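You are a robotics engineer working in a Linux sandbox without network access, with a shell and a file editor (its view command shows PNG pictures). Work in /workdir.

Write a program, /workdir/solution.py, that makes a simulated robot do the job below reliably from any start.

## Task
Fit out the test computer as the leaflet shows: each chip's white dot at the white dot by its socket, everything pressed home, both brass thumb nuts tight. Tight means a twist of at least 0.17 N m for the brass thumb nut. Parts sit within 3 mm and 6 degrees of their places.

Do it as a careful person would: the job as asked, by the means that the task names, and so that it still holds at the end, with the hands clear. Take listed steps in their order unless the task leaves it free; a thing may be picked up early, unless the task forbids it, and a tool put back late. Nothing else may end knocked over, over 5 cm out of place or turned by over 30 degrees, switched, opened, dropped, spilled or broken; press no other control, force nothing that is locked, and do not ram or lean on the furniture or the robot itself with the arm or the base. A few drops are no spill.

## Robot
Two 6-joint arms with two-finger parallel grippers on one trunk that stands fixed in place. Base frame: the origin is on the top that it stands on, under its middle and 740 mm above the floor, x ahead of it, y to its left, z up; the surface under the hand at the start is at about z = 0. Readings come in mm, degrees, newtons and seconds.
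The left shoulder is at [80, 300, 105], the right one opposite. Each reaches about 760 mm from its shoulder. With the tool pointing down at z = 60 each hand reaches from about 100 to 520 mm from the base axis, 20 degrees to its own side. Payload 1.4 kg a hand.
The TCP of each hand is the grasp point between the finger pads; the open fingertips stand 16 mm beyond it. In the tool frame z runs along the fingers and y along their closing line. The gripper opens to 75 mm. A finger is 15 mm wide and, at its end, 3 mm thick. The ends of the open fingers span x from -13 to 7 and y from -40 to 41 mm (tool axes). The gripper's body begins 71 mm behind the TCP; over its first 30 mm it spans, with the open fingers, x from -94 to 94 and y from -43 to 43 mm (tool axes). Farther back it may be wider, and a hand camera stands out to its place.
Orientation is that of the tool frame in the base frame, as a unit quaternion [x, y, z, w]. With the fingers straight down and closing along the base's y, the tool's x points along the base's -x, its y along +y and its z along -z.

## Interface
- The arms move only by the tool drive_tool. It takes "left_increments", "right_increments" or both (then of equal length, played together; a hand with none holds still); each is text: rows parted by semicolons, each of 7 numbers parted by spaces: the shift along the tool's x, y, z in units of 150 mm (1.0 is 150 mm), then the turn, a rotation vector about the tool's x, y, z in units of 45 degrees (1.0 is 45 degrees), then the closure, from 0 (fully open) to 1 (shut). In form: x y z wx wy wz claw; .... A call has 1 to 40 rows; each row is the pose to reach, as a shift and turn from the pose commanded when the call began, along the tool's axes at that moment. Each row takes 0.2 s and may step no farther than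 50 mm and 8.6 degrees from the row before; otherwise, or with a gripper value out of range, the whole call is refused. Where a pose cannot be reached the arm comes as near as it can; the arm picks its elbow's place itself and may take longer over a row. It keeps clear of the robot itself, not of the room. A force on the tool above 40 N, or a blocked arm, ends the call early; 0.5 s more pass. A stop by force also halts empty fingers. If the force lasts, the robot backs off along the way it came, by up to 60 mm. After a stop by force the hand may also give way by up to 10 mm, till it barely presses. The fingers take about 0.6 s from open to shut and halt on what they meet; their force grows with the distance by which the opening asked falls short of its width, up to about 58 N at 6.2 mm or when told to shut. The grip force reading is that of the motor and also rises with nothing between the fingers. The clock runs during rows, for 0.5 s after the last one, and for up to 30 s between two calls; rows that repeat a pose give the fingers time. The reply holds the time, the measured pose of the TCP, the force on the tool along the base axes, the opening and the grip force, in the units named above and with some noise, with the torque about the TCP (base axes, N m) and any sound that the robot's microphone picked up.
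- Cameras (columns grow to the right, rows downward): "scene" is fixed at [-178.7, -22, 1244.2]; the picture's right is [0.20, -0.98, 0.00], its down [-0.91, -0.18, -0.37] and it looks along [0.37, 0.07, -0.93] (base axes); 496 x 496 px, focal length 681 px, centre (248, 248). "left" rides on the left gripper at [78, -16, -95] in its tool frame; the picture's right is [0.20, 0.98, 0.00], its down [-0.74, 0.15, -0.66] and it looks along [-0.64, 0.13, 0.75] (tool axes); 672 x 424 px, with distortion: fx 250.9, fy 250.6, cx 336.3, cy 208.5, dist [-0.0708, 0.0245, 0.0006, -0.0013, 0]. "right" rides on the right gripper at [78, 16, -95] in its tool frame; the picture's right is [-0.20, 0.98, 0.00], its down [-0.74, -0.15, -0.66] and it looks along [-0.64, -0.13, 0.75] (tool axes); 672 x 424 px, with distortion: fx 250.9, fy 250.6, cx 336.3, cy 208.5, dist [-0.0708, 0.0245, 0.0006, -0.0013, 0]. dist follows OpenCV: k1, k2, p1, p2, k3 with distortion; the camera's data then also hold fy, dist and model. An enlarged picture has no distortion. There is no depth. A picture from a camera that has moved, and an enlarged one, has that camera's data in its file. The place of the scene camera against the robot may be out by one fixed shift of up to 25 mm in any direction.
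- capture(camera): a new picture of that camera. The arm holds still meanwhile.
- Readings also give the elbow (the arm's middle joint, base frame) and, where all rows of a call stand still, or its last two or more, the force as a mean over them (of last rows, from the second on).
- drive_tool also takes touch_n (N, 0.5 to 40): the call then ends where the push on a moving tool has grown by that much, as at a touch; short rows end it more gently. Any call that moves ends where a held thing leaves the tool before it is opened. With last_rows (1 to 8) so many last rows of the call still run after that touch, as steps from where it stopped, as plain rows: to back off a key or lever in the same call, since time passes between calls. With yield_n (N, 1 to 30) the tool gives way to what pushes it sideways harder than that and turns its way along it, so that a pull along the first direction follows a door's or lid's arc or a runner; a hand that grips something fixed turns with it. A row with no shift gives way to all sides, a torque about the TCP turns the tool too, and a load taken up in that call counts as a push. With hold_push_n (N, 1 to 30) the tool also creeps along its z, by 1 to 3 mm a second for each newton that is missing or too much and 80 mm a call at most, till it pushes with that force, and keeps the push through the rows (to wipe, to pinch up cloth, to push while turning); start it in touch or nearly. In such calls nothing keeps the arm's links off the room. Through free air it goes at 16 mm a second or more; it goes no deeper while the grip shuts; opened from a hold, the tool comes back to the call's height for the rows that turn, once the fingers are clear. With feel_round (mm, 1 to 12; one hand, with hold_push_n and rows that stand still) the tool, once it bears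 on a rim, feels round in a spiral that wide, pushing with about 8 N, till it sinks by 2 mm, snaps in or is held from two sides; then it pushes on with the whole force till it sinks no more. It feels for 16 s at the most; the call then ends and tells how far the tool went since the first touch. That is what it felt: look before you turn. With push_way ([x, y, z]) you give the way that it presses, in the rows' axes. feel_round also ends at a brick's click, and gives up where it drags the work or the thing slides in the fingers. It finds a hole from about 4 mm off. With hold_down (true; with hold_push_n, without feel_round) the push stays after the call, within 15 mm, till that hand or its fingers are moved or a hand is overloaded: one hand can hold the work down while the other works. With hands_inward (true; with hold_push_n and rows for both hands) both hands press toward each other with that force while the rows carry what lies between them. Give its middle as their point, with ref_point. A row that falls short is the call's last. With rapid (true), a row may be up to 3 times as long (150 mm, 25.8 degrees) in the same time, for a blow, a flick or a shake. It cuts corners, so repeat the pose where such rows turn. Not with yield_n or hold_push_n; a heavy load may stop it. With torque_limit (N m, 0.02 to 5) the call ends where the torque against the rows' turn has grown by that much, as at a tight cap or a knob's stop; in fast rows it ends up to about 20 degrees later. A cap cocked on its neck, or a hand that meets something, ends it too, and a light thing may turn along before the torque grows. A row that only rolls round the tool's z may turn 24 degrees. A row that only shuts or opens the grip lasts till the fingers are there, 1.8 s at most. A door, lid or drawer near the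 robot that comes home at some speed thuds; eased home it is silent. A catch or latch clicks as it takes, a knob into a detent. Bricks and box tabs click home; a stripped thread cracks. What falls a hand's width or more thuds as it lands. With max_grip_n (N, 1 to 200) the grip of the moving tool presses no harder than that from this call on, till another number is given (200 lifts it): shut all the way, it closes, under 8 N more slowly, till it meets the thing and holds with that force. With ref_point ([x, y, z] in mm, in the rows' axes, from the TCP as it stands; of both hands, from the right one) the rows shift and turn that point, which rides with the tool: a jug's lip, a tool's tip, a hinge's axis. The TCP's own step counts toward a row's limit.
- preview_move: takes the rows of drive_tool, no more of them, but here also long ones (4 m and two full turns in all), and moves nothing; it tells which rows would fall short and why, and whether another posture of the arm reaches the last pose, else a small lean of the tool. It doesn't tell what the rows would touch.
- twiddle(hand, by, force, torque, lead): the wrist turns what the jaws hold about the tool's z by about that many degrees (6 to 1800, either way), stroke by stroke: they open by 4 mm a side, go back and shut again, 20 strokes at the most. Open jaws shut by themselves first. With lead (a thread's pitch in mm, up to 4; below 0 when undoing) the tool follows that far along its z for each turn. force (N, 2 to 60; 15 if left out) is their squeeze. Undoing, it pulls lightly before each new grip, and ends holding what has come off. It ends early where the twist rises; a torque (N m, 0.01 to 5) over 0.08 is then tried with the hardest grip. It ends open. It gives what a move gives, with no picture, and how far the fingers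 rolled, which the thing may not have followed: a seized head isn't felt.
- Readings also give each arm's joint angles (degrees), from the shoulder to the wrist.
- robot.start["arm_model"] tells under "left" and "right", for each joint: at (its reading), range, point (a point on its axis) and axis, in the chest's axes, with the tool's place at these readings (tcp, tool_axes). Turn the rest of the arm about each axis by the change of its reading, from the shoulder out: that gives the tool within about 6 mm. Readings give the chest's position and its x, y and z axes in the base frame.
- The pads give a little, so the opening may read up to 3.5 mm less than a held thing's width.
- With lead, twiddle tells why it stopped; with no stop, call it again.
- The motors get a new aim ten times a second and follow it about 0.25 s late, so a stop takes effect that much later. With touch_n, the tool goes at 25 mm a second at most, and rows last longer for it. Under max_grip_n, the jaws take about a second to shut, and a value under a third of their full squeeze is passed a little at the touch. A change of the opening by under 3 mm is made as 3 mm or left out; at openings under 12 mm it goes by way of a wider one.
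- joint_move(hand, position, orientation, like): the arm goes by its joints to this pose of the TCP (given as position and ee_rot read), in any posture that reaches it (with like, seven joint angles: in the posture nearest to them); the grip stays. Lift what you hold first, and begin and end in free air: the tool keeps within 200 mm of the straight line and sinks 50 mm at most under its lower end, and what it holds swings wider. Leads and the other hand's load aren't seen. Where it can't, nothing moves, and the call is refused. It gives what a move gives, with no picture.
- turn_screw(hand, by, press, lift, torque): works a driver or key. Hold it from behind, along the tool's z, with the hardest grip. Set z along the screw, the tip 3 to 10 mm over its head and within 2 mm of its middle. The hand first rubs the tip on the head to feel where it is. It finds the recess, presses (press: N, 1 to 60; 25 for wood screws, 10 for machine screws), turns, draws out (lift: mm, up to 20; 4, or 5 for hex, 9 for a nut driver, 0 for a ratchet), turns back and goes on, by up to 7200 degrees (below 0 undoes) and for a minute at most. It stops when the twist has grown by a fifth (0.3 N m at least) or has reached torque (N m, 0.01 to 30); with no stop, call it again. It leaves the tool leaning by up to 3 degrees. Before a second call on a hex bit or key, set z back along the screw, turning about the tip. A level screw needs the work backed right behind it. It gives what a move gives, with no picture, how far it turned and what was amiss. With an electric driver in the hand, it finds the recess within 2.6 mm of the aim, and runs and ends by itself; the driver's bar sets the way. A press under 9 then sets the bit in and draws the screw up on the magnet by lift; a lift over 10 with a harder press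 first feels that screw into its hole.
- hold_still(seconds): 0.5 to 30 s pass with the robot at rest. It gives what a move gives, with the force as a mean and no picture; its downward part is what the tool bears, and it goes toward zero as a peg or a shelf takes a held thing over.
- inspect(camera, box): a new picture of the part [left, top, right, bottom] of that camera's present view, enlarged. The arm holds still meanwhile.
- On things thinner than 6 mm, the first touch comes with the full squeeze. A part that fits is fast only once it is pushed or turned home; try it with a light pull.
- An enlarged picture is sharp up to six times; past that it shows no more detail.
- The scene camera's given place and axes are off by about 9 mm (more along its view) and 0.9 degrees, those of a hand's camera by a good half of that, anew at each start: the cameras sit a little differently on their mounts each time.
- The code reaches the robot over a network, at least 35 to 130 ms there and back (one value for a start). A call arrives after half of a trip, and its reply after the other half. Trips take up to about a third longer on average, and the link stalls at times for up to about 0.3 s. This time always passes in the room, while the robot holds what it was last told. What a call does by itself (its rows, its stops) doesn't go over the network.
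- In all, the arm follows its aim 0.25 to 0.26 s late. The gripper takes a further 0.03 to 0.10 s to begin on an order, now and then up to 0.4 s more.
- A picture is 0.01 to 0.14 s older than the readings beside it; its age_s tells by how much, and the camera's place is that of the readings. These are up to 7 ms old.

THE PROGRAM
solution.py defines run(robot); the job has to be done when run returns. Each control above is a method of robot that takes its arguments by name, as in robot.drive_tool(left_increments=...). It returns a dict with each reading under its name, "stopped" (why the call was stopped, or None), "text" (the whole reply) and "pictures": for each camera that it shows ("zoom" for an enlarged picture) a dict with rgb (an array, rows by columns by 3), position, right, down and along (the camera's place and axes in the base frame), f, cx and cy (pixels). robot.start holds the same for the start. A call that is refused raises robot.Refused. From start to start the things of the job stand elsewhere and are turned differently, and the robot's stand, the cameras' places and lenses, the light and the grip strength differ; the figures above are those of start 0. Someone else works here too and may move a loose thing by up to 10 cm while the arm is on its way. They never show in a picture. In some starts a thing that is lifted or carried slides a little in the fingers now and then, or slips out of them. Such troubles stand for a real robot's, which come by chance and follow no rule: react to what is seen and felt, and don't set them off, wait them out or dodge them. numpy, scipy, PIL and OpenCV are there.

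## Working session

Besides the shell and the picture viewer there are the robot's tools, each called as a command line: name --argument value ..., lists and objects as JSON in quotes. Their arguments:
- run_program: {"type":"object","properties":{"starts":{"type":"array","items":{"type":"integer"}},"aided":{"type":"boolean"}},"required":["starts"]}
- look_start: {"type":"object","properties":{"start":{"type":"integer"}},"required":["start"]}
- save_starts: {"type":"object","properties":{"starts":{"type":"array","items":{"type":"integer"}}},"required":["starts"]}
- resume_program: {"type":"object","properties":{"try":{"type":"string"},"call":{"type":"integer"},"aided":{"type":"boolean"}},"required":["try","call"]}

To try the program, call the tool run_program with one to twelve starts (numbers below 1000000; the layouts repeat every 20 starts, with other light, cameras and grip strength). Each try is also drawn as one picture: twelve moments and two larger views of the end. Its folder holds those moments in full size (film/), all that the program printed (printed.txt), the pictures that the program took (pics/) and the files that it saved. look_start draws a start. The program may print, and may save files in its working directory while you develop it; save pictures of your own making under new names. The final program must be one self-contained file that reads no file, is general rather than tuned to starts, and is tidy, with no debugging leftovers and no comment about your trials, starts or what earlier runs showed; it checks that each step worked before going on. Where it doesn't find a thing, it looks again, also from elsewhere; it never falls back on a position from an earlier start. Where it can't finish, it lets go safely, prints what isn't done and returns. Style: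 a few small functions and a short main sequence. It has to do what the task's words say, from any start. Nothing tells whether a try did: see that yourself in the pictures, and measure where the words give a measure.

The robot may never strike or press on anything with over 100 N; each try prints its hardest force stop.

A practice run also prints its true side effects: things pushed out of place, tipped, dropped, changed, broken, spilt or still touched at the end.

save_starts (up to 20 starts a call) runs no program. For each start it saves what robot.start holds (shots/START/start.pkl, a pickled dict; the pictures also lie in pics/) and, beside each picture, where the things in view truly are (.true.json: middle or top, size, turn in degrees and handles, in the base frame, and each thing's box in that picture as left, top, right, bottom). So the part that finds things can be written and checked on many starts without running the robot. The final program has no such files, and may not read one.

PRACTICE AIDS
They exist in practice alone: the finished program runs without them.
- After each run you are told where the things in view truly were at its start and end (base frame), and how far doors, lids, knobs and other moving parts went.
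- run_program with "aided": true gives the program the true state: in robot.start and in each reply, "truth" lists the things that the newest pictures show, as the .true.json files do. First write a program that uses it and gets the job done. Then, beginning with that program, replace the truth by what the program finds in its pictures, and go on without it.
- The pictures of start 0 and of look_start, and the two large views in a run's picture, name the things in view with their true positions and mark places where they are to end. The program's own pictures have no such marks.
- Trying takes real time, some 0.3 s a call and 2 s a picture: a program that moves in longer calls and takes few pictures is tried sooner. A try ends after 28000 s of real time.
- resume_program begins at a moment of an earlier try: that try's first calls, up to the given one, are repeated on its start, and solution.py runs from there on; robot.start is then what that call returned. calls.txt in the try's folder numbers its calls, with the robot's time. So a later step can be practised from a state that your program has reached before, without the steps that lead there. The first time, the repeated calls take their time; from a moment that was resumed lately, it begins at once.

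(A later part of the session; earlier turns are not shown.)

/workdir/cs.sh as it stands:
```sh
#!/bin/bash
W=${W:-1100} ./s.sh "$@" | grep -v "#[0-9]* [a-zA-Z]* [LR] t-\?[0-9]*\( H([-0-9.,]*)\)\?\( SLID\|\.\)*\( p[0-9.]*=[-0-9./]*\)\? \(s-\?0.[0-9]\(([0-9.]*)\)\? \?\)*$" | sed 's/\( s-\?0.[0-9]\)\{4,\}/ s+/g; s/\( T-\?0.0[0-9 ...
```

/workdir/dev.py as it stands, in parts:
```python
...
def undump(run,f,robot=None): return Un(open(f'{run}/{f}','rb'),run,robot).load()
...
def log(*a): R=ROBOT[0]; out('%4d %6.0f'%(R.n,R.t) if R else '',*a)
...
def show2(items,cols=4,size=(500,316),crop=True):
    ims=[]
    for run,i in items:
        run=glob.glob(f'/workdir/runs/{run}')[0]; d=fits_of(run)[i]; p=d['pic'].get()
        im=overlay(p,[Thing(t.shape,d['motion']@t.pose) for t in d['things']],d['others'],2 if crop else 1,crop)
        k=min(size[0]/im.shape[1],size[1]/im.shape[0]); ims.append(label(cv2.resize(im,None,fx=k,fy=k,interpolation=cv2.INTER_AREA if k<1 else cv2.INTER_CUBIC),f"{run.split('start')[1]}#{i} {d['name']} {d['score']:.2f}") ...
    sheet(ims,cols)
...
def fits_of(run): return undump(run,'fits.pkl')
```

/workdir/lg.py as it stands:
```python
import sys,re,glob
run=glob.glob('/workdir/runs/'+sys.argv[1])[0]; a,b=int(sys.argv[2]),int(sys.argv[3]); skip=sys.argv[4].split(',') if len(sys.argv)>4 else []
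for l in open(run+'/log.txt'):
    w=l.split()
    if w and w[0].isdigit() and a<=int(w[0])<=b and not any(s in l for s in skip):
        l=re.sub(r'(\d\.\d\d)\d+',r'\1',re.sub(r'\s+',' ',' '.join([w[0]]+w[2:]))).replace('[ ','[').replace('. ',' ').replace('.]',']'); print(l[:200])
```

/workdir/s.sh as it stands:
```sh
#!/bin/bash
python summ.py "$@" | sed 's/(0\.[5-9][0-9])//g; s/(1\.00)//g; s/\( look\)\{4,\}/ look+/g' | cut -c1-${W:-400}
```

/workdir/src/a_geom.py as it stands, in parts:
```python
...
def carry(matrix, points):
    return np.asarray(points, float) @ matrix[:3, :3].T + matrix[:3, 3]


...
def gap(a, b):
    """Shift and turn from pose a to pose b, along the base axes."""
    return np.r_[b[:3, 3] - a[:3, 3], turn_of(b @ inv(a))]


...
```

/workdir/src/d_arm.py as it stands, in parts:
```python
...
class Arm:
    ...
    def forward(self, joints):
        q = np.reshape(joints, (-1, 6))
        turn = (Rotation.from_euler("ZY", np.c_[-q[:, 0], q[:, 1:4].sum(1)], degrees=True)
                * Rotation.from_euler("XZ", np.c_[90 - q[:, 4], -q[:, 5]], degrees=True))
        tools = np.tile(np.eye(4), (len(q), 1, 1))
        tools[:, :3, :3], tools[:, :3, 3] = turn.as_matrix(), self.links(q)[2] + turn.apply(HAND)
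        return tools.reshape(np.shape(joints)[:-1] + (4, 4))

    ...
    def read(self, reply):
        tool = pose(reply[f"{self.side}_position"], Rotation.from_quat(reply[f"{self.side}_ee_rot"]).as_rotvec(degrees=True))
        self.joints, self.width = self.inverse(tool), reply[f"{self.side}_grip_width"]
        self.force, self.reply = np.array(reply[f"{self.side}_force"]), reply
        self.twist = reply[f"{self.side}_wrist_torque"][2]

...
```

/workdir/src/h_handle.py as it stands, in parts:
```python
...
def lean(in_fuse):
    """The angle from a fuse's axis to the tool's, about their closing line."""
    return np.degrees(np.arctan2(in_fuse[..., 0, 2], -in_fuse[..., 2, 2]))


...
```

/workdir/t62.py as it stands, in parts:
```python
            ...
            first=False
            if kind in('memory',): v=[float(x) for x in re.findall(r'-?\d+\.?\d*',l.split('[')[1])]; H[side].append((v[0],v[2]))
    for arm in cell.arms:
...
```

```bash
cd /workdir && grep -h "REPLY" runs/064_start13/log.txt runs/064_start9/log.txt runs/064_start11/log.txt | cut -c1-620 | head -12; python lg.py 064_start13 688 740 held | cut -c1-200 | head -60; cat > t70.py <<'EOF'
from dev import *
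run='/workdir/runs/'+sys.argv[1]; a,b=int(sys.argv[2]),int(sys.argv[3])
for d in undump(run,'drives.pkl'):
    if a<=d['n']<=b: print(d['n'],d['side'][0],'told',d['told'].round(1),'is',d['joints'].round(1),'F',d['force'],d['ok'])
EOF
python t70.py 064_start13 660 668; python t70.py 064_start9 926 940
```

```text
 666   1334   REPLY drive_tool {} | stopped in row 3 (right hand): the arm was blocked; the commanded pose is now the measured one | right joints allow a turn about the tool's z of: [160.0, -80.0] / stops so far: 1
 938   1793   REPLY drive_tool {} | stopped in row 7 (right hand): the held thing left the tool; the commanded pose is now the measured one | right joints allow a turn about the tool's z of: [160.0, -70.0]
 939   1795   REPLY drive_tool {'max_grip_n': 200} | None | right hand out of reach, approached as far as the arm can: row 1 (row 1: the arm can't take that pose from this posture; short by 0.0 mm and 4.0 degrees) / right joints allow a turn about the tool's z of: [160.0, -70.0]
 888   1759   REPLY drive_tool {} | stopped in row 16 (left hand): the force on the tool passed its limit at 40 N (the readings are from after the stop); the commanded pose is now the measured one | left joints allow a turn about the tool's z of: [40.0, -200.0] / stops so far: 1, the hardest at 40 N
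1162   2381   REPLY drive_tool {} | stopped in row 30 (left hand): the held thing left the tool; the commanded pose is now the measured one | left joints allow a turn about the tool's z of: [40.0, -200.0] / stops so far: 1, the hardest at 40 N
692 fit#391 sight BOARD 0.91 n=559 [-0.8 0.2 0.3 -0 0 0 ] 0.8s
692 miss [-0.61 0.27 -0.88 0.2 0.01 -0.05] in hand [-0.46 0.09 -0.33 0.28 0.1 -0.05]
699 fit#393 sight BOARD 0.91 n=605 [-0.2 0 0.1 -0 -0 0 ] 0.9s
699 pushed 30 -0.82 6.04 [-0.02 0.48 -0.94 0.14 0.54 0.23] [3.5 3 4.4]
702 fit#395 sight BOARD 0.80 n=604 [0.5 0.1 0.1 -0 0.2 0.2] 0.8s
702 fit#396 see_seated red card 0.72 n=145 [-0 0 -0.3 0.4 0.2 -0.1] 1.3s
702 seen at seat 0.72 0.09 [-0.04 0.03 -0.29 0.44 0.23 -0.06]
704 fit#397 sight BOARD 0.03 n=741 [2.1 -0.9 0.3 0.1 -0.1 0.1] 6.5s
705 fit#398 sight BOARD 0.11 n=513 [0.3 -22.9 -3.4 0.3 -0.5 0.3] 7.5s
705 TROUBLE Lost('the board, tray or rack is not where it was')
709 fit#399 find_board BOARD 0.71 n=616 [1.3 0.2 -0.9 0.1 0.5 -5.9] 0.6s
709 MOVE red card left True grip 4.18 [379.53 35.72 18.2 -0 -0 -101.92] [0 -0] tilt 19.99 [-1.9 0 66.75]
713 fit#400 sight BOARD 0.81 n=306 [1 -0.3 -1.5 -0.1 0 -0.5] 0.6s
713 fit#401 see_part red card 0.00 n=0 [0 0 0 0 0 0] 0.3s
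713 TROUBLE Lost('the red card is not where it was')
716 LOOKOUT left [80 0 90 83 110 -100]
717 fit#402 search BOARD 0.67 n=382 [2.3 -4 2.2 -0.4 -0.4 -0.4] 1.3s
718 fit#403 fit_holder RACK 0.94 n=423 [-7.8 -11.2 -0.5 0.1 0.2 -4.3] 0.5s
719 fit#404 fit_holder TRAY 0.89 n=320 [-1 -0.4 0.2 0.1 0.1 0.3] 0.4s
720 LOOKOUT left [40 25 60 83 90 0]
721 fit#405 search BOARD 0.66 n=584 [3.4 0.4 -1.1 -0 -0.2 -0 ] 3.6s
722 LOOKOUT left [60 25 60 83 70 100]
723 fit#406 search BOARD 0.83 n=221 [1.8 -5.1 -1.2 -0.6 -0.1 -0.5] 0.3s
724 fit#407 fit_holder RACK 1.00 n=161 [0.6 -0.2 0.6 -0.2 0.1 -0.2] 0.3s
724 fit#408 find_stock red card 0.63 n=41 [-0.1 -0.2 -0 -0 -0.1 -0.1] 0.0s
725 LOOKOUT left [40 0 90 83 70 50]
726 fit#409 search BOARD 0.77 n=318 [2.6 -2.4 -0.9 -0.3 -0.2 -0.2] 0.2s
727 fit#410 fit_holder RACK 0.99 n=479 [-1.2 -0.3 0.1 -0 0.3 0.1] 0.1s
727 fit#411 find_stock red card 0.53 n=54 [-0 -0.1 -0 -0 -0.1 -0 ] 0.0s
728 LOOKOUT left [40 25 60 83 90 50]
729 fit#412 search BOARD 0.69 n=439 [3.6 0.4 -1.5 0 -0.3 -0.3] 1.8s
730 fit#413 fit_holder TRAY 0.94 n=656 [-0.7 -1 -0 0.1 0.4 0 ] 0.2s
731 LOOKOUT left [0 0 90 83 90 50]
732 fit#414 search BOARD 0.00 n=0 [0 0 0 0 0 0] 0.1s
733 fit#415 fit_holder TRAY 0.96 n=276 [0.7 3.6 -0.9 -0.1 0.2 -0.4] 0.3s
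734 LOOKOUT left [60 0 90 83 70 100]
735 fit#416 search BOARD 0.73 n=306 [1 -5.7 -0.6 -0.6 -0 -0.4] 0.8s
736 fit#417 fit_holder RACK 1.00 n=526 [0.6 -0.1 0.2 0.1 0.2 0 ] 0.5s
737 LOOKOUT left [60 25 60 60 90 100]
738 fit#418 search BOARD 0.85 n=409 [5.1 -3.5 -0.4 -0.4 -0.5 -0.3] 0.2s
739 fit#419 fit_holder RACK 0.93 n=284 [-0.3 -0 1.5 -0 0.2 0.1] 0.1s
740 LOOKOUT left [80 25 60 83 70 100]
660 r told [-46.2  37.4  63.3  53.7 112.3  37.4] is [-46.3  36.7  63.   54.1 111.9  37.3] F [1.9 1.5 5. ] True
662 r told [-46.2  37.3  66.7  50.4 112.3  37.4] is [-46.2  35.8  64.9  52.3 112.3  37.3] F [ 1.3 -0.4  6.6] True
663 r told [-46.2  45.7  72.4  60.7 107.7  37.3] is [-46.5  36.7  66.9  51.5 111.7  37.4] F [ 0.6  3.  25.7] True
664 r told [-46.2  37.3  66.7  50.4 112.3  37.4] is [-46.3  35.9  65.8  51.3 112.   37.2] F [-2.2 -2.2  3.5] True
666 r told [-46.6  35.8  66.3  50.9 111.8  37.2] is [-46.6  35.8  66.3  50.9 111.8  37.2] F [0.5 2.  3.9] False
667 r told [-46.2  37.3  66.7  50.4 112.3  37.4] is [-46.5  35.8  66.4  50.8 111.9  37.3] F [-2.5 -2.   7.9] True
926 r told [-41.5  51.3  30.9  77.5 125.3  65.5] is [-41.7  51.1  32.2  76.1 125.3  65.1] F [3.1 2.7 1.9] True
927 r told [-41.6  51.5  30.5  78.2 125.   65.5] is [-41.8  51.8  30.9  76.1 125.6  64.7] F [3.1 2.7 1.3] True
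928 r told [-41.6  51.5  30.5  78.2 125.   65.5] is [-41.9  51.1  31.8  75.9 125.7  64.7] F [2.8 3.2 2.4] True
929 r told [-56.6  52.   30.7  79.1  55.2 -68.3] is [-56.7  50.8  31.4  76.9  55.3 -68.2] F [-4.6 -9.  -0.8] True
930 r told [-56.6  52.   30.7  79.1  55.2 -68.3] is [-56.6  50.9  32.1  78.4  55.4 -68.6] F [-4.9 -7.9 -4. ] True
931 r told [-41.7  51.7  30.6  78.8 124.2  65.6] is [-41.9  50.1  31.5  75.9 123.8  65.5] F [-8.2 -5.5 -1.6] True
935 r told [-41.6  52.5  28.8  79.6 124.2  65.7] is [-42.5  52.7  28.8  74.9 126.   64.7] F [2.5 4.4 1.1] True
936 r told [-41.2  52.4  29.1  79.6 123.4  65.9] is [-42.1  51.7  29.8  75.4 125.3  65.2] F [1.5 3.8 1.5] True
937 r told [-41.2  52.4  29.1  79.6 123.4  65.9] is [-42.2  51.9  30.1  76.1 125.9  64.3] F [-4.   0.7  0.3] True
938 r told [-43.2  39.7  53.4  55.  116.4  42.6] is [-43.2  39.7  53.4  55.  116.4  42.6] F [3.1 3.3 4.2] False
939 r told [-42.8  39.5  53.7  51.3 114.6  43.2] is [-42.8  39.5  53.7  51.3 114.6  43.2] F [ 1.2  0.2 -1.3] False
```

```bash
cd /workdir && cat > t70.py <<'EOF'
from dev import *
run='/workdir/runs/'+sys.argv[1]; a,b=int(sys.argv[2]),int(sys.argv[3])
cell=undump(run,'cell.pkl')
for d in undump(run,'drives.pkl'):
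    if a<=d['n']<=b:
        arm=cell.arms[d['side']=='right']; T=arm.forward(d['joints']+d['offsets']); C=arm.forward(d['told']+d['offsets'])
        print(d['n'],d['side'][0],'is',d['joints'].round(1),T[:3,3].round(1),'told-is',gap(T,C).round(1),'F',d['force'],d['ok'])
EOF
python t70.py 064_start13 660 670; python lg.py 064_start11 841 900 held,sight | cut -c1-220;  python t70.py 064_start11 880 892;  ./s.sh '06[234]_*' | grep -E "==|red|yello|blue" | sed 's/\( s-\?0.[0-9]\)\{2,\}/ ok/g; s/ H([-0-9.,]*)//' | cut -c1-110 | paste -sd' ' | sed 's/== /\n/g; s/[0-9]* #1[234]//g' | cut -c1-260
```

```text
660 r is [-46.3  36.7  63.   54.1 111.9  37.3] [386.5  71.5  96.4] told-is [ 0.  -0.1 -7.8 -0.3  0.7  0.2] F [1.9 1.5 5. ] True
662 r is [-46.2  35.8  64.9  52.3 112.3  37.3] [386.   71.5  94.6] told-is [  0.3  -0.3 -20.3  -1.    0.9   0.1] F [ 1.3 -0.4  6.6] True
663 r is [-46.5  36.7  66.9  51.5 111.7  37.4] [382.2  68.7  77.6] told-is [-44.5 -64.9 -95.6 -19.6  14.   -1.1] F [ 0.6  3.  25.7] True
664 r is [-46.3  35.9  65.8  51.3 112.   37.2] [386.1  72.   89.7] told-is [  0.2  -0.8 -15.4  -0.8   1.1   0.1] F [-2.2 -2.2  3.5] True
666 r is [-46.6  35.8  66.3  50.9 111.8  37.2] [384.6  73.3  89. ] told-is [0. 0. 0. 0. 0. 0.] F [0.5 2.  3.9] False
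667 r is [-46.5  35.8  66.4  50.8 111.9  37.3] [385.7  72.6  88.2] told-is [  0.6  -1.4 -13.9  -0.8   1.3   0. ] F [-2.5 -2.   7.9] True
669 r is [-46.3  37.1  63.8  52.9 112.3  37.2] [386.6  72.9  89.1] told-is [-0.1 -1.5  0.4 -0.4  0.3  0.1] F [-2.3 -1.6  1.3] True
670 r is [-43.5  14.9  70.6  80.6  92.   -0.8] [305.9 -77.6 190.2] told-is [-1.8 -0.9  9.1  1.8 -1.7 -0.3] F [1.3 1.3 0.3] True
841 fit#467 see_seated memory module 0.64 n=435 [0 0.1 0.2 -0.2 0.2 -0 ] 0.9s
841 seen at seat 0.64 0.33 [0.02 0.09 0.17 -0.22 0.22 -0.04]
841 CHECKPOINT
841 STEP 12 red card
841 MOVE red card left True grip 2.37 [287.7 -80.6 7.51 0.62 -0.82 -105.22] [39.91 328.74] tilt -10.00 [0.57 0 66.97]
851 gripped [1.56 -0 2.43 0 0.4 0 ] 0.8
853 fit#471 stays RACK 0.98 n=444 [-0.2 0.1 0 -0.1 -0 -0 ] 0.1s
857 SHOWN 0.99 0.78 [-0.23 0.05 0.12 -0.03 -0.2 0.05]
859 miss [2.45 2.68 -9.33 0.11 1.15 0.26] in hand [0.98 0.23 -0.08 0.07 -1.61 0.02]
864 miss [1.09 -0.41 -4.04 -0.16 -0.23 -0.39] in hand [0.81 0.14 -0.08 0.05 -1.35 0.04]
869 miss [1.3 -0.37 -3.68 -0.05 0.24 0.25] in hand [0.89 0.15 -0.07 0.04 -1.4 0.01]
874 miss [0.76 0.68 -3.56 -0.07 0.37 0.19] in hand [1.04 0.09 -0.06 0.03 -1.6 -0.13]
879 miss [0.75 0.35 -3.33 0.41 0.23 0.15] in hand [1.06 0.05 -0.05 0.01 -1.39 -0.21]
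884 miss [-1.08 0.23 -1.02 0.19 0.42 -0.06] in hand [1.23 0.12 -0.06 0.05 -1.54 -0.22]
888 REPLY drive_tool {} | stopped in row 16 (left hand): the force on the tool passed its limit at 40 N (the readings are from after the stop); the commanded pose is now the measured one | left joints
890 pushed 26 6.66 4.64 [1.16 -1.21 6.45 -0.21 -1.23 -0.01] [-4.2 -1.6 21.6]
895 SHOWN 0.77 0.71 [0.06 -0.01 12.55 0.01 -2.63 -0.01]
897 miss [2.76 5.43 0.29 0.12 -1.69 0.7 ] in hand [-0.01 0.41 -0.19 -0.1 0 -0.69]
880 l is [ 15.8   2.1 108.   65.6  79.8 -73.6] [329.2 250.6  93.4] told-is [ -1.2   2.8 -16.7   1.2   2.   -0.2] F [ 1.  -0.5 11.6] True
881 l is [ 16.    2.2 107.9  65.6  79.8 -73.4] [329.1 249.8  93.2] told-is [ -1.3   3.5 -16.2   1.3   1.9  -0.2] F [-2.1 -0.4  9.6] True
882 l is [ 16.2   2.  108.1  65.4  80.  -73.4] [328.9 249.7  93.1] told-is [ -1.3   4.1 -16.    1.3   2.1  -0.1] F [-3.5  1.4  9.5] True
883 l is [ 16.    2.2 107.9  65.7  80.  -73.5] [329.2 250.4  93.4] told-is [ -1.5   3.7 -15.7   1.3   2.   -0.1] F [-2.2  0.6  8.2] True
885 l is [ 16.1   1.7 109.   64.4  80.2 -73.2] [329.2 250.6  90.6] told-is [ -1.7   3.7 -27.8   1.3   2.6  -0.3] F [-1.1 -1.3 18.4] True
886 l is [ 16.3   2.5 110.7  63.   80.  -73. ] [326.4 249.5  80.1] told-is [-25.5   3.5 -52.3   0.7   9.9  -0.2] F [-3.   0.7 32.4] True
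887 l is [ 16.3   1.7 110.   63.4  80.3 -73.1] [328.7 249.7  86.7] told-is [ -1.2   4.5 -23.9   1.2   2.7  -0.2] F [-4.7 -0.6 15.5] True
888 l is [ 16.5   1.3 110.1  63.4  80.2 -72.9] [327.6 249.   87.7] told-is [-0.  0.  0. -0.  0.  0.] F [ 0.2 -0.2  5.8] False
889 l is [ 16.3   1.5 110.3  63.   80.2 -73.1] [328.6 249.8  85.9] told-is [ -1.1   4.4 -23.1   1.3   2.9  -0.2] F [-4.2 -1.6 21.6] True
891 l is [ 16.    2.9 108.7  64.7  79.9 -73.5] [329.4 250.1  87.1] told-is [-1.8  4.1 -9.2  1.3  1.6 -0.1] F [-2.4 -1.3 10.3] True
892 l is [44.1 18.  68.8 78.5 86.5  0.2] [315.1  61.6 183.5] told-is [-1.  -1.4  7.8  0.4 -1.6  0.3] F [-3.4  2.7 -2.4] True

062_start20  red R t-30..... p26=0.8/6.2 ok  yello R t-30... p26=1.5/7.0 ok  blue R t-20...... p26=2.3/6.5 s0.7(0.40) s0.2 
062_start21  red L t-0.. p26=1.3/5.7 ok  yello L t-0...... p26=1.6/5.9 ok  blue L t-0..... p26=1.0/6.0 ok 
062_start22 
062_start23  red L t-0....... p26=1.2/6.0 ok  yello L t-0.... p26=1.7/6.0 ok  blue L t-0... p26=1.3/6.3 ok 
062_start24 
062_start25  red R t-30.... p26=1.5/7.0 s1.3 s0.4  yello R t-30....... p26=3.2/7.2 s1.1 s0.3  blue R t-20..... p26=2.5/6.5 s3.3(0.47) ok 
062_start26  red R t-30... p26=0.4/7.0 ok  yello R t-30...... p26=1.9/7.0 ok  blue R t-20... p26=1.2/6.4 s0.1(0.37) ok 
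062_start28 
063_start22  red L t-10... p26=1.1/6.2 ok  yello L t-20.... p26=1.0/6.0 ok  blue L t-10.... p26=0.8/6.0 s-0.4(0.29) ok 
063_start24  red R t-30... p26=0.3/6.4 ok  yello R t-30.... p26=1.9/6.5 ok  blue R t-20... p26=9.5/0.1 H(-0.1,0.2,-0.2)... p30=9.0/0.5 H(-0.3,0.3,-0.3).. p30=1.1/6.2 s0.5(0.47) s 
063_start25  red R t-30.... p26=0.3/6.3 s1.5 ok  yello R t-30... p26=2.6/6.4 ok  blue R t-20... p26=0.8/6.0 s0.6(0.40) s0.8 
063_start28 
064_start10 
064_start11  red L t-10...... <stopped in row 16 (left hand):@888> p26=6.7/4.6 H(0.1,12.6,-2.6).... p30=0.7/5.5 ok  yello L t-30.... p26=-0.1/6.1 s1.5 ok  blue L t-20... p26=0.8/5.9 s-0.1(0.32) ok 
064_start12  red R t-30... p26=0.0/6.6 ok  yello R t-30... p26=8.3/0.4 H(-0.1,0.1,-0.0)... p30=0.2/6.7 ok  blue R t-20.... p26=0.7/6.7 s0.3(0.41) s-0.1 
064_start13  red R t-30.... <stopped in row 3 (right hand):@666> p26=6.6/6.4 H(4.5,4.7,-0.4).... p30=-0.8/6.0 s0.1  
064_start14 
064_start15 
064_start16 
064_start17  red L t-10.... p26=7.5/0.3 H(0.2,0.1,0.1).. p30=0.1/5.9 ok  yello L t-10... p26=8.3/0.1 H(-0.4,0.3,-0.2)... p30=0.4/6.1 ok  blue L t-10.... p26=-0.0/6.1 s-0.3(0.29) s1.0 s0.2 
064_start18 
064_start19  red L t-0.. p26=-0.3/5.9 ok  yello L t-0.... p26=0.4/5.5 ok  blue L t-0.... p26=0.3/6.0 s0.9(0.47) s0.6 
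064_start28  red L t-10..... p26=-0.4/5.7 ok  yello L t-20.... p26=0.9/6.4 s1.1 s0.2  blue L t-10... <stopped in row 11 (left hand):@1061> p26=0.8/6.6 s0.2(0.36) ok 
064_start9  red R t-30... p26=0.3/5.9 s1.1 s0.1  yello R t-20... p26=1.6/6.9 ok  blue R t-20.... p26=1.7/6.6 s1.7(0.44) ok
```

```bash
cd /workdir && python lg.py 064_start11 851 900 held | grep -E "fit#|miss|pushed|SHOWN" | cut -c1-150; python - <<'EOF'
from dev import *
F=fits_of('/workdir/runs/064_start11')
idx=[i for i,d in enumerate(F) if d['by']=='see_held' and 'red' in d['name']]
print(idx)
show2([('064_start11',i) for i in (idx[0],idx[5],idx[6],idx[-1])],2,(760,480),False)
EOF
```

```text
853 fit#471 stays RACK 0.98 n=444 [-0.2 0.1 0 -0.1 -0 -0 ] 0.1s
857 SHOWN 0.99 0.78 [-0.23 0.05 0.12 -0.03 -0.2 0.05]
859 fit#475 sight BOARD 0.83 n=325 [0.6 2.3 -0.9 0.4 -0 0.3] 0.3s
859 miss [2.45 2.68 -9.33 0.11 1.15 0.26] in hand [0.98 0.23 -0.08 0.07 -1.61 0.02]
864 fit#477 sight BOARD 0.77 n=322 [-0.2 0 -1.3 0.1 0.1 -0.2] 0.2s
864 miss [1.09 -0.41 -4.04 -0.16 -0.23 -0.39] in hand [0.81 0.14 -0.08 0.05 -1.35 0.04]
869 fit#479 sight BOARD 0.78 n=304 [0.3 0.1 -0.2 -0 0.1 0.2] 0.3s
869 miss [1.3 -0.37 -3.68 -0.05 0.24 0.25] in hand [0.89 0.15 -0.07 0.04 -1.4 0.01]
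874 fit#481 sight BOARD 0.73 n=340 [-0.2 0.2 -0.2 0.1 0 -0.1] 0.2s
874 miss [0.76 0.68 -3.56 -0.07 0.37 0.19] in hand [1.04 0.09 -0.06 0.03 -1.6 -0.13]
879 fit#483 sight BOARD 0.76 n=371 [0.3 0.2 0 0 0 0.1] 0.2s
879 miss [0.75 0.35 -3.33 0.41 0.23 0.15] in hand [1.06 0.05 -0.05 0.01 -1.39 -0.21]
884 fit#485 sight BOARD 0.77 n=329 [-0.2 0.2 0.1 0.1 -0 -0.1] 0.2s
884 miss [-1.08 0.23 -1.02 0.19 0.42 -0.06] in hand [1.23 0.12 -0.06 0.05 -1.54 -0.22]
890 fit#487 sight BOARD 0.76 n=322 [-0.3 0.1 -1.1 -0 0.1 0 ] 0.2s
890 pushed 26 6.66 4.64 [1.16 -1.21 6.45 -0.21 -1.23 -0.01] [-4.2 -1.6 21.6]
895 SHOWN 0.77 0.71 [0.06 -0.01 12.55 0.01 -2.63 -0.01]
897 fit#492 sight BOARD 0.71 n=346 [0.5 2.4 -0.9 0.5 -0 0.3] 0.2s
897 miss [2.76 5.43 0.29 0.12 -1.69 0.7 ] in hand [-0.01 0.41 -0.19 -0.1 0 -0.69]
[476, 478, 480, 482, 484, 486, 488, 493, 495, 497, 499, 501]
```

View /workdir/v/a.png

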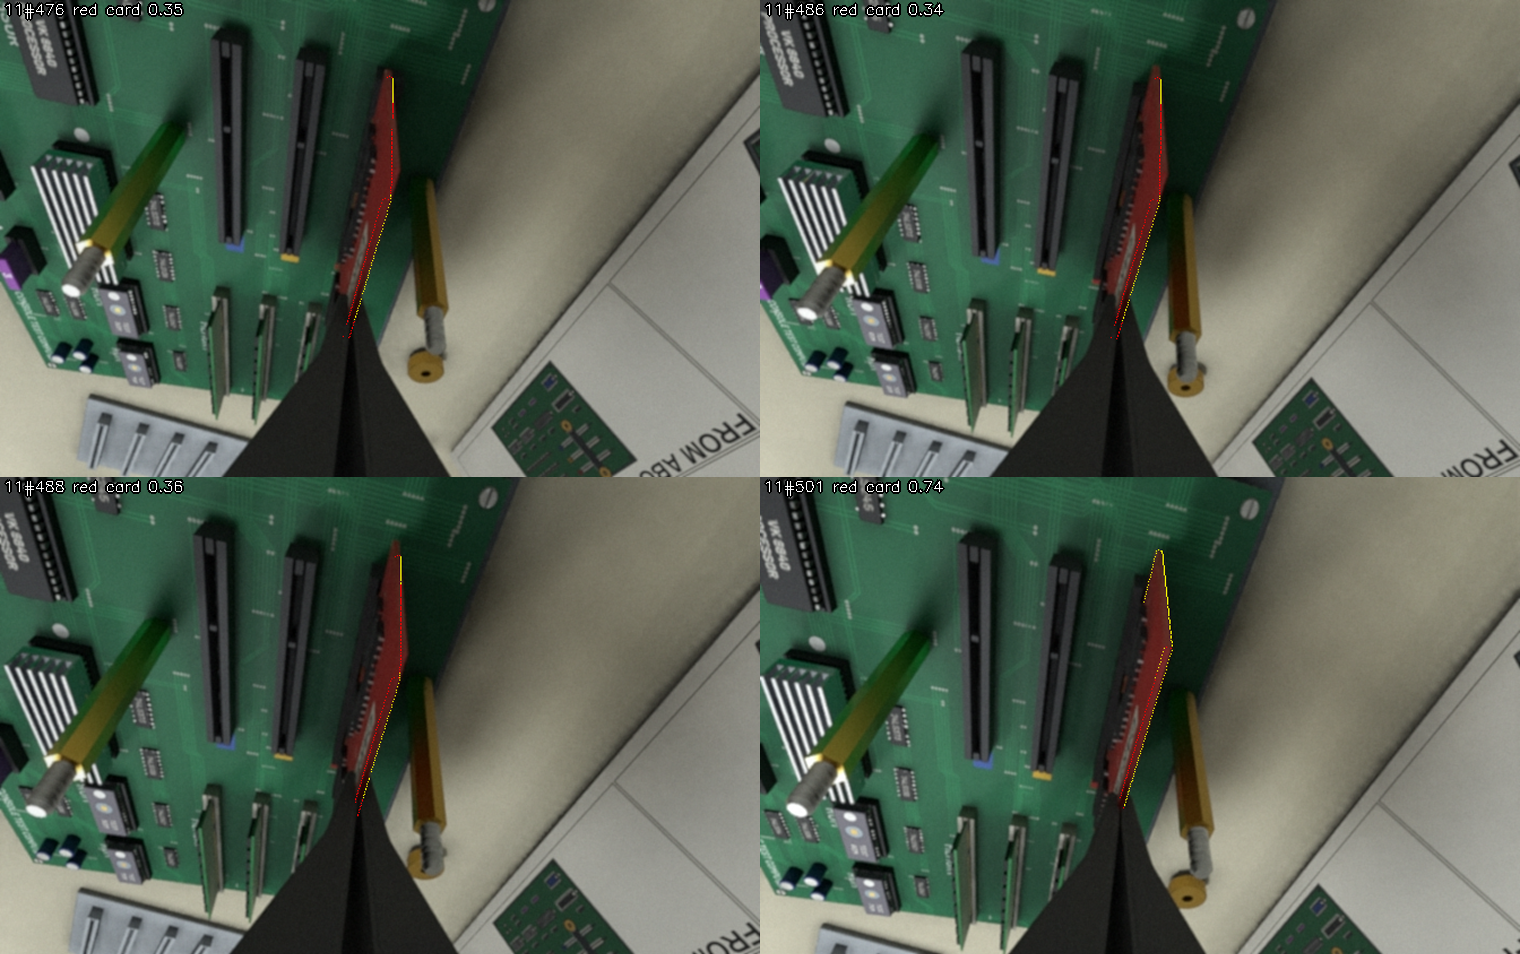

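```bash
cd /workdir && cat > t71.py <<'EOF'
import glob,re
for run in sorted(glob.glob('/workdir/runs/0[3-6]*')):
    try: L=open(run+'/log.txt').read().split('\n')
    except: continue
    kind=None; ev=[]; n=0; t0=0; last=''
    for i,l in enumerate(L):
        w=l.split()
        if len(w)<3: continue
        if w[2]=='MOVE': kind=w[3]; n+=1
        if w[2]=='gripped': t0=float(w[1]); c0=int(w[0])
        if w[2] in('gripped','SHOWN','miss','pushed','wipe','ran','stood','turned','tighten','seen'): last=w[2]
        if w[2]=='REPLY' and 'held thing left' in l: ev.append(f'OUT {kind}@{w[0]} +{int(w[0])-c0}c/{float(w[1])-t0:.0f}s after {last}')
        if w[2]=='SLID': ev.append(f'slid {kind}@{w[0]}+{int(w[0])-c0} {w[3]}/{w[4]}')
    if n>=4: print(run.split('/')[-1],n,'; '.join(ev)[:330])
EOF
python t71.py | tail -62
```

```text
Traceback (most recent call last):
  File "/workdir/t71.py", line 12, in <module>
    if w[2]=='REPLY' and 'held thing left' in l: ev.append(f'OUT {kind}@{w[0]} +{int(w[0])-c0}c/{float(w[1])-t0:.0f}s after {last}')
                                                                                           ^^
NameError: name 'c0' is not defined. Did you mean: 't0'?
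```

```bash
cd /workdir && sed -i 's/n=0; t0=0;/n=0; t0=0; c0=0;/' t71.py && python t71.py | tail -75
```

```text
044_start1 6 slid processor@117+5 0.7868804213295413/0.8923996885134116
044_start13 17 slid ROM@218+8 0.786105594923173/0.903495307942234; slid fuse@281+3 0.5586383044069383/0.9239333286762703; slid memory@517+3 0.5633546469162594/0.6737908191145737
044_start14 7 slid clock@235+3 0.24802732811809947/0.5932665435942253; slid fuse@284+3 0.5052769021849803/0.7343565071554349
044_start17 6 slid processor@115+3 0.7519343446101885/0.8673115692234306; slid fuse@308+30 0.27482244104415254/0.4548638816036083; slid fuse@314+36 0.27974937841621794/0.47743722821132; slid fuse@330+52 0.5018860363363356/0.7555605895768632; slid fuse@334+56 0.4923152719309985/0.9743961410232153; slid fuse@338+60 0.48140164939025065/0.7216598
044_start2 7 slid fuse@335+29 0.20323009512057/0.541452903603448; slid fuse@341+35 0.20236062463027532/0.5138124552963743; slid fuse@347+41 0.21183243778818067/0.4493948462003272; slid fuse@353+47 0.1836046922408776/0.4848690931025223; slid fuse@359+53 0.223668602578585/0.40695206049562144
044_start5 9 slid fuse@330+26 0.1604873556704599/0.3326121101067642; slid fuse@352+48 0.2536917841165574/0.5972990659875497
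045_start17 4 slid fuse@329+3 0.4682811233712622/0.6073584604094764; slid fuse@368+3 0.5865962689662563/0.9410758805293775
048_start13 5 slid red@544+3 0.3637272039594552/0.7124431229175074; slid yellow@591+3 0.32161834496898917/0.709216517457302
049_start13 7 
055_start0 13 slid ROM@208+3 0.7313516462465214/0.8679295174237651; slid fuse@321+3 0.5911513161445321/0.7981317959332139; slid fuse@341+23 0.5412564652687262/0.6727308681673997; slid fuse@348+30 0.6542234499846062/0.9056462999088523; slid fuse@559+25 0.6349097573981539/0.7710781309551777
055_start10 8 slid fuse@307+20 0.7394558342361783/0.9006739143901348
055_start11 12 slid video@153+3 0.6741920041124436/0.8860410869963776; slid ROM@189+3 0.7012167402392782/0.8581653752937307; slid fuse@304+3 0.46270822815878376/0.8023198360276549; slid fuse@351+4 0.4390079406260108/0.8367685892679734; slid fuse@356+9 0.7376399028189654/0.8521362398830032
055_start15 16 slid fuse@276+3 0.2601682756684375/0.8356773178763092; slid fuse@297+24 0.631633942893511/0.7781274531269434; slid fuse@354+3 0.41199712392590176/0.6061008647338837
055_start19 6 
055_start9 11 
056_start0 24 slid ROM@216+3 0.7440174361673968/0.8890143452820863; slid fuse@297+18 0.2987719077879828/0.6177289964064943; slid fuse@302+23 0.38958370028108674/0.5023964958911513; slid fuse@362+3 0.581834510754795/0.9513842409153205; OUT fuse@372 +13c/24s after wipe; slid memory@599+3 0.4872973458297227/0.5946592333092401; slid memory@629+3 
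056_start10 19 slid processor@126+5 0.7701168572386276/0.881526612728763; slid fuse@279+3 0.5638437929737012/0.8631860340360674; slid fuse@317+3 0.6928323762780048/0.907765343291115; slid fuse@330+16 0.779860583524066/0.8976393107561755; slid fuse@406+3 0.6935980281326312/0.8443990423315829; slid heat@463+3 0.7010464151538153/0.811518398110691
056_start11 16 slid ROM@201+8 0.7552994908238001/0.8706775058681424; slid fuse@402+24 0.6000097596240441/0.8041753634395403; slid fuse@404+26 0.5201592088913903/0.9128478433097219; slid fuse@406+28 0.6303515688573663/0.8330787094180867; slid fuse@410+32 0.7095459219511677/0.8442838843283011; slid heat@425+3 0.5002895080006841/0.688166742199090
056_start19 9 slid processor@124+3 0.7402245233773507/0.8940163100290022; slid fuse@382+10 0.7591646070710978/0.8640530658021627; slid fuse@385+13 0.5683028091293636/0.7756060908114114
056_start9 19 slid clock@240+6 0.5318000871032601/0.7300554719167471; slid fuse@313+31 0.5474938746410427/0.656074788913039; slid fuse@343+3 0.6465613794539594/0.9127310088944878; slid memory@480+10 0.5467111069228882/0.6680783901683252; slid memory@505+3 0.7559277518024541/0.9293570678177425; slid red@838+218 0.6422354308583192/0.74374509286
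057_start9 5 slid memory@508+7 0.6936404745336869/0.8598572050613191; slid red@673+18 0.5911417205720548/0.691143449039806
060_start20 12 slid ROM@243+4 0.7507073358546132/0.887587087318409; slid fuse@337+17 0.4488873522037493/0.8464521132202004; slid fuse@339+19 0.5408312666496953/0.7146913385237657; slid fuse@341+21 0.5754752005556778/0.7250607181671728; slid fuse@345+25 0.39650210392599144/0.8927580377776468; slid fuse@393+20 0.0/0.4310815687291797; slid fuse@4
060_start21 12 slid processor@114+8 0.7877843994270004/0.8888624761849223; slid ROM@178+9 0.788975303202165/0.9489914805927; slid fuse@275+3 0.6425979386017445/0.9765142292701713; slid fuse@384+3 0.6110067655027648/0.9618313290875552
060_start22 9 slid video@141+4 0.7457141994184605/0.8822692636723958; slid ROM@181+4 0.7317773210898145/0.8412293434774247; slid fuse@295+20 0.6910231031520792/0.7923736740542583; slid fuse@343+28 0.6061234886374545/0.7132370968727683; slid fuse@365+50 0.45676983193421034/0.5719555028560331; slid heat@384+7 0.821819435845988/0.955661578524935
060_start23 13 slid video@148+6 0.8301337632490505/0.9516032914820718; slid fuse@271+4 0.699398990569154/0.8080451655105058; slid fuse@357+3 0.6240165028612626/0.9489177595346978; slid fuse@371+17 0.3527719079672704/0.8873449765611268; slid heat@396+3 0.6423580834510498/0.8183667556538806; OUT memory@899 +440c/799s after SHOWN
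060_start25 10 slid ROM@223+4 0.7713818830254209/0.8787091684194263; slid fuse@307+20 0.6711224735728255/0.7908268985925422
060_start26 11 slid ROM@211+4 0.7626482889974804/0.8853832915939379; slid fuse@276+3 0.6956634228498064/0.8962606948444918
060_start27 6 slid ROM@185+8 0.7849702700653244/0.8894164195896695
060_start28 22 slid video@151+4 0.7468094992987588/0.8550081733391999; slid ROM@184+4 0.7009774176480731/0.834961963470843; slid clock@292+3 0.22558627366895992/0.8474822927482718; slid clock@297+8 0.7731018673644986/0.9054790730005708; slid clock@302+13 0.8027730172199727/0.9563928786634718; slid clock@305+16 0.802775151221579/0.9569626360165
060_start31 15 slid ROM@213+4 0.797754545813026/0.9176892773082691; slid fuse@309+21 0.6219074344262081/0.8385864740323711; slid fuse@320+32 0.5891869673579971/0.7615496145115314; OUT memory@1947 +570c/943s after SHOWN
061_start27 6 slid fuse@275+3 0.39425610857595295/0.8949093550035909; slid fuse@290+18 0.6881526202126946/0.8034197821259984
062_start20 22 slid ROM@237+9 0.7840019704421066/0.8844294029126244; slid fuse@329+18 0.24952928588596426/0.7717188595518338; slid fuse@333+22 0.534424521854795/0.6961133813546025; slid fuse@342+31 0.36158378437082533/0.8895946353003156; slid fuse@418+18 0.8373624819571108/0.9565759062424576
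062_start21 22 slid processor@113+7 0.765703363967137/0.8905601512169099; slid fuse@279+3 0.5834999159962047/0.9204177968068423; slid fuse@394+3 0.604986282366546/0.9280965842760569
062_start22 8 slid video@148+4 0.7209826210686758/0.8826029897954996; slid ROM@185+6 0.7647423332245153/0.8900052033461363; slid fuse@306+3 0.40741840626231984/0.8851541418420501; slid fuse@323+20 0.6191133551373116/0.7503026622598882; slid fuse@332+29 0.5438064816511624/0.6774591103672432; slid fuse@371+24 0.1271484476144183/0.45000192428707
062_start23 20 slid ROM@213+4 0.6492329985637553/0.8727021842659589; slid fuse@378+3 0.6351085078142267/0.9203687524504014; OUT thumb@869 +79c/252s after seen
062_start24 4 
062_start25 19 slid processor@118+9 0.8003179538047045/0.909249733301082; slid fuse@316+23 0.6081931102486661/0.7472267899969729; slid fuse@419+21 0.41263892306657224/0.7764184734351145; slid clamp@903+16 0.5283488487214641/0.6782800283243522
062_start26 18 slid ROM@224+4 0.7629608341203102/0.886024604276881; slid clock@261+4 0.5392734728776579/0.6624183150964656; slid fuse@316+22 0.7858233462931082/0.8945260192780455; slid fuse@346+3 0.7203766166388086/0.9769210480272359
062_start28 10 slid video@142+4 0.8001641282995877/0.9063487358889443; OUT fuse@341 +13c/27s after wipe
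063_start22 18 slid video@164+14 0.7776237672659121/0.9517870551720149; slid clock@269+8 0.5097798357399096/0.8340575615709928; slid thumb@909+7 0.717731552165874/0.9158263372835944
063_start24 19 slid ROM@207+8 0.5235709910877788/0.8665173920184577
063_start25 19 slid processor@113+12 0.7509082009538252/0.959675819241779; slid heat@428+12 0.6197439710291908/0.7824019902583639
063_start28 9 slid ROM@198+8 0.5333473401672522/0.844521606426503; OUT fuse@318 +16c/39s after wipe
064_start10 5 OUT ROM@181 +3c/9s after gripped
064_start11 24 slid heat@514+17 0.5480259804738403/0.7104908275101153; slid heat@569+7 0.6000727323356659/0.7980790894386008; OUT thumb@1162 +110c/321s after seen
064_start12 21 slid heat@457+12 0.6369854229819467/0.823659043780015; OUT thumb@903 +92c/228s after seen; OUT thumb@965 +154c/400s after seen; OUT thumb@972 +161c/422s after seen; OUT thumb@988 +177c/461s after seen
064_start13 14 slid heat@438+7 0.5372139931297745/0.6885136025022689
064_start14 9 OUT fuse@403 +16c/38s after wipe
064_start15 9 OUT fuse@339 +69c/152s after wipe
064_start16 10 
064_start17 21 slid heat@468+12 0.49764009997392095/0.6759751880716794; slid thumb@984+7 0.7124706862333167/0.8882613860341136; slid thumb@1102+17 0.5087851545055799/0.9117453050298091
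064_start18 8 
064_start19 19 slid thumb@783+7 0.5617023449081328/0.8295830361846559
064_start28 23 slid ROM@192+4 0.6602416534335631/0.8386789344259848; slid clock@261+3 0.7266336349043399/0.9224665872933381; slid heat@637+7 0.6120398193565216/0.7987425137670919; slid heat@694+10 0.6063180142667/0.8416227857137767; slid heat@747+7 0.6518426747686967/0.848882622826682
064_start9 27 OUT thumb@938 +38c/78s after seen
```

```bash
cd /workdir && cat > t72.py <<'EOF'
from dev import *
import re
for run in sorted(glob.glob('/workdir/runs/'+sys.argv[1])):
    F=fits_of(run); L=open(run+'/log.txt').read().split('\n'); s=''; on=False; last=None
    for l in L:
        w=l.split()
        if len(w)<3: continue
        if w[2]=='STEP': on=w[4]=='fuse'
        if not on: continue
        if w[2]=='MOVE': s+='\n   @%s %s%s t%.0f:'%(w[0],'L' if ' left ' in l else 'R','' if 'True' in l else '(DRAG)' if 'DRAG' in l else '(relay)',float(l.split('tilt')[1].split()[0]))
        if w[2].startswith('fit#'): last=int(w[2][4:])
        if w[2]=='gripped': s+=' g(%s)'%','.join('%.1f'%float(v) for v in re.findall(r'-?\d+\.?\d*',l.split('[')[1])[0:3:2])
        if w[2]=='SHOWN':
            d,h=F[last-1],F[last]; P=d['motion']@d['things'][0].pose; T=h['motion']@h['others'][1].pose; ih=inv(T)@P; head=carry(ih,(0,0,17.7))
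            s+=' [%.1f,%.1f,%.0f%s]'%(head[0],head[2],lean(inv(ih)) if abs(ih[1,1])>.7 else 999,'?' if min(d['score'],h['score'])<.5 else '')
        if w[2]=='wipe' and w[3]=='6': s+=' W'
        if w[2]=='pushed': s+=' p%.1f/%.1f'%(float(w[4]),float(w[5]))
        if w[2]=='TROUBLE': s+=' !!'+' '.join(w[3:])[:30]
    print(run[-11:],re.sub(r"( !!Trouble\('no fuse is in sight'\))+"," NOSIGHT",s))
EOF
python t72.py '06[34]_*' | cut -c1-250
```

```text
063_start22 
   @289 L t24: g(2.5,-0.9) [-5.6,14.0,-65] W [-6.1,14.0,-24] [-6.2,14.0,-24] p0.7/4.9
   @344 L t-0: g(0.2,-2.1) [0.4,15.1,-86] W [-0.0,14.5,-29] W [-0.1,14.5,-1] [-0.1,14.6,-2] p0.6/5.4
063_start24 
   @303 L t-20: g(-0.8,-1.6) [6.8,13.6,-107] W [6.5,15.1,-48] W [6.4,15.4,-23] [6.8,15.3,-21] p0.2/5.5
   @376 L t20: g(0.5,-2.4) [-1.4,15.5,-110] W [-0.2,15.4,-52] W [0.4,15.5,-2] [0.4,15.4,-2] p0.4/5.7
063_start25 
   @272 L t30: g(1.9,0.5) [-3.7,14.8,-55] W [-4.1,14.9,-22] [-4.1,14.9,-22] p0.5/5.2
   @324 L t-30: g(-0.9,-0.8) !!Lost('the fuse is not where it
   @350 L t-20: g(-2.0,-0.1) [7.6,12.9,-68] W [8.8,11.7,-13] [8.8,11.7,-14] p-0.2/5.6
063_start28 
   @293 L t27: g(0.9,-2.7) [-1.5,15.9,-115] W !!Lost('the fuse is not where it
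   @380 L(relay) t-30: g(-1.9,-1.8) !!Lost('the fuse is not where it
   @452 L t-30: g(-0.1,-0.1) [5.6,14.5,-57] W [6.3,13.3,-3] [6.3,13.5,-3] p0.1/5.3
   @512 L t-0: g(0.7,3.1) [1.6,10.5,999] p0.8/5.1 NOSIGHT
064_start10 
064_start11 
   @285 L(DRAG) t-0:
   @301 L t-0: g(0.3,-2.7) [3.5,14.2,-92] W [2.9,14.1,-35] W [3.0,13.5,-24] [2.5,11.9,-24] p1.5/5.1
   @377 L(DRAG) t29:
   @401 L(relay) t10: g(0.4,-3.0)
   @417 L t-0: g(0.7,-1.5) [1.6,13.4,-85] W [2.1,13.2,-27] W [2.0,13.2,-3] [2.0,13.3,-3] p0.6/5.1
064_start12 
   @270 L t15: g(1.2,-1.9) [-1.8,15.4,-74] W [-2.6,15.1,-23] [-2.6,15.2,-23] p0.4/5.9
   @325 L(relay) t-46: g(-0.2,0.6)
   @340 L t10: g(0.0,-1.4) [0.1,15.0,-80] W [-0.7,14.6,-23] W [-0.6,14.6,1] [-0.3,11.0,3?] p2.4/5.3
064_start13 
   @279 L t-0: g(-0.5,-1.4) [6.4,15.0,-87?] W [3.5,12.6,-30] W [3.5,12.8,16] [3.5,12.8,15] p-0.3/5.3
   @358 L t-38: g(-1.8,0.9) [8.4,11.9,-49] W [8.5,10.7,-3] [8.3,10.5,-3] p-0.1/5.9
064_start14 
   @268 L t10: g(0.6,-4.7) [-1.8,19.1,-96?] W [4.8,12.2,-35] W [5.2,13.0,-4] [5.2,13.3,-4] p-0.4/5.2
   @340 L t-0: g(0.1,1.0) [0.8,12.0,999] p1.0/4.9
   @374 L t15: g(1.5,-1.8) [0.2,15.3,-104] W !!Lost('the fuse is not where it NOSIGHT
   @656 L(DRAG) t18: !!Lost('the fuse is not where it NOSIGHT
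064_start15 
   @260 L t-10: g(-0.4,0.7) [4.7,12.4,-94] W [5.0,13.0,-43] W [4.4,13.5,-2] W [0.4,6.4,-8] W !!Lost('the fuse is not where it
   @394 L(relay) t-20: g(-0.5,0.4)
   @412 L t-0: g(0.4,-1.0) [0.7,13.9,-88?] W [2.4,12.3,-29] W [2.4,13.1,-12] [3.0,13.4,-14] p-0.7/5.0
   @483 L t-0: g(0.7,1.6) [1.4,11.7,999] p7.5/0.4 [1.5,11.7,999] p0.8/5.1 NOSIGHT
064_start16 
   @333 L(DRAG) t0:
   @411 L t-0: g(-0.2,0.4) [2.8,12.8,-86] W [3.6,12.5,-27] W [3.5,12.4,17] [3.8,12.3,16] p-0.4/5.9
   @490 R(DRAG) t11: !!Lost('the fuse is not where it NOSIGHT
   @631 R t-30: !!Lost('the fuse is not where it NOSIGHT
   @931 R(DRAG) t17: !!Lost('the fuse is not where it
064_start17 
   @287 L t-0: g(0.0,-1.4) [3.6,13.9,-88] W [3.1,13.6,-29] W [3.3,13.7,-27] [3.3,13.8,-28] p-0.7/5.5
   @362 L t-10: g(-0.3,-0.1) [4.1,13.6,-78] W [5.2,14.0,-19] W [5.5,13.9,-3] [5.3,13.6,-2] p0.1/5.4
064_start18 
   @286 L t-0: g(-0.1,-1.5) [3.8,13.3,-87] W [4.7,13.3,-30] W [4.5,13.1,-12] [4.6,13.0,-12] p0.0/5.5
   @358 L t-0: g(0.2,1.3) [1.1,12.1,999] p0.2/6.0
   @397 L t-38: g(-0.7,-0.2) [8.5,12.5,-50] W !!Lost('the fuse is not where it NOSIGHT
064_start19 
   @281 L t-0: g(0.1,-1.1) [1.5,13.0,-87] W [0.7,12.3,-15] [2.3,13.2,-28] p-0.4/5.7
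   @340 L t-0: g(-0.2,1.1) [1.7,12.1,999] p0.1/7.1
   @379 L t-30: g(-1.1,0.1) [7.7,12.4,-57] W [8.6,11.8,-14] [8.4,11.1,-12] p-0.4/5.6
064_start28 
   @289 L t27: g(1.1,-2.4) [-2.0,16.3,-116] W [-1.2,14.7,-54] W [-1.1,14.3,-22] W [-1.0,14.6,-11] [-1.0,15.0,-10] p0.0/5.0
   @373 L t-0: g(0.2,0.4) [1.7,13.1,999] p6.8/0.2 [1.6,13.0,999] p7.3/0.3 [1.6,13.0,999] p7.4/-0.2 [1.5,13.0,999] p6.1/1.4 [1.6,13.0,999] p7.6/-0.2 [1.6,13.1,999] p6.1/0.3 [1.6,12.8,999] p0.8/5.2
   @508 L(relay) t-30: g(-2.5,-0.8) !!Lost('the fuse is not where it
   @528 L(DRAG) t-0:
   @545 L t-0: g(-1.1,-2.4) [3.9,13.6,-88] W [3.4,13.0,-30] W [3.8,13.7,-2] [3.7,13.9,-2?] p-0.2/5.2
/064_start9 
   @279 L(DRAG) t7:
   @296 L(DRAG) t5:
   @316 L t-0: g(0.8,-2.1) [2.2,13.2,-86] W [3.1,14.0,-28] W [3.5,13.9,16] [3.5,14.0,16] p-0.3/5.5
   @392 L(DRAG) t15:
   @408 L t15: g(0.1,-1.9) [-0.5,15.2,-73] W [-1.0,14.7,-22] W [-1.4,14.9,-6] [-1.3,14.8,-6?] p0.5/5.2
```

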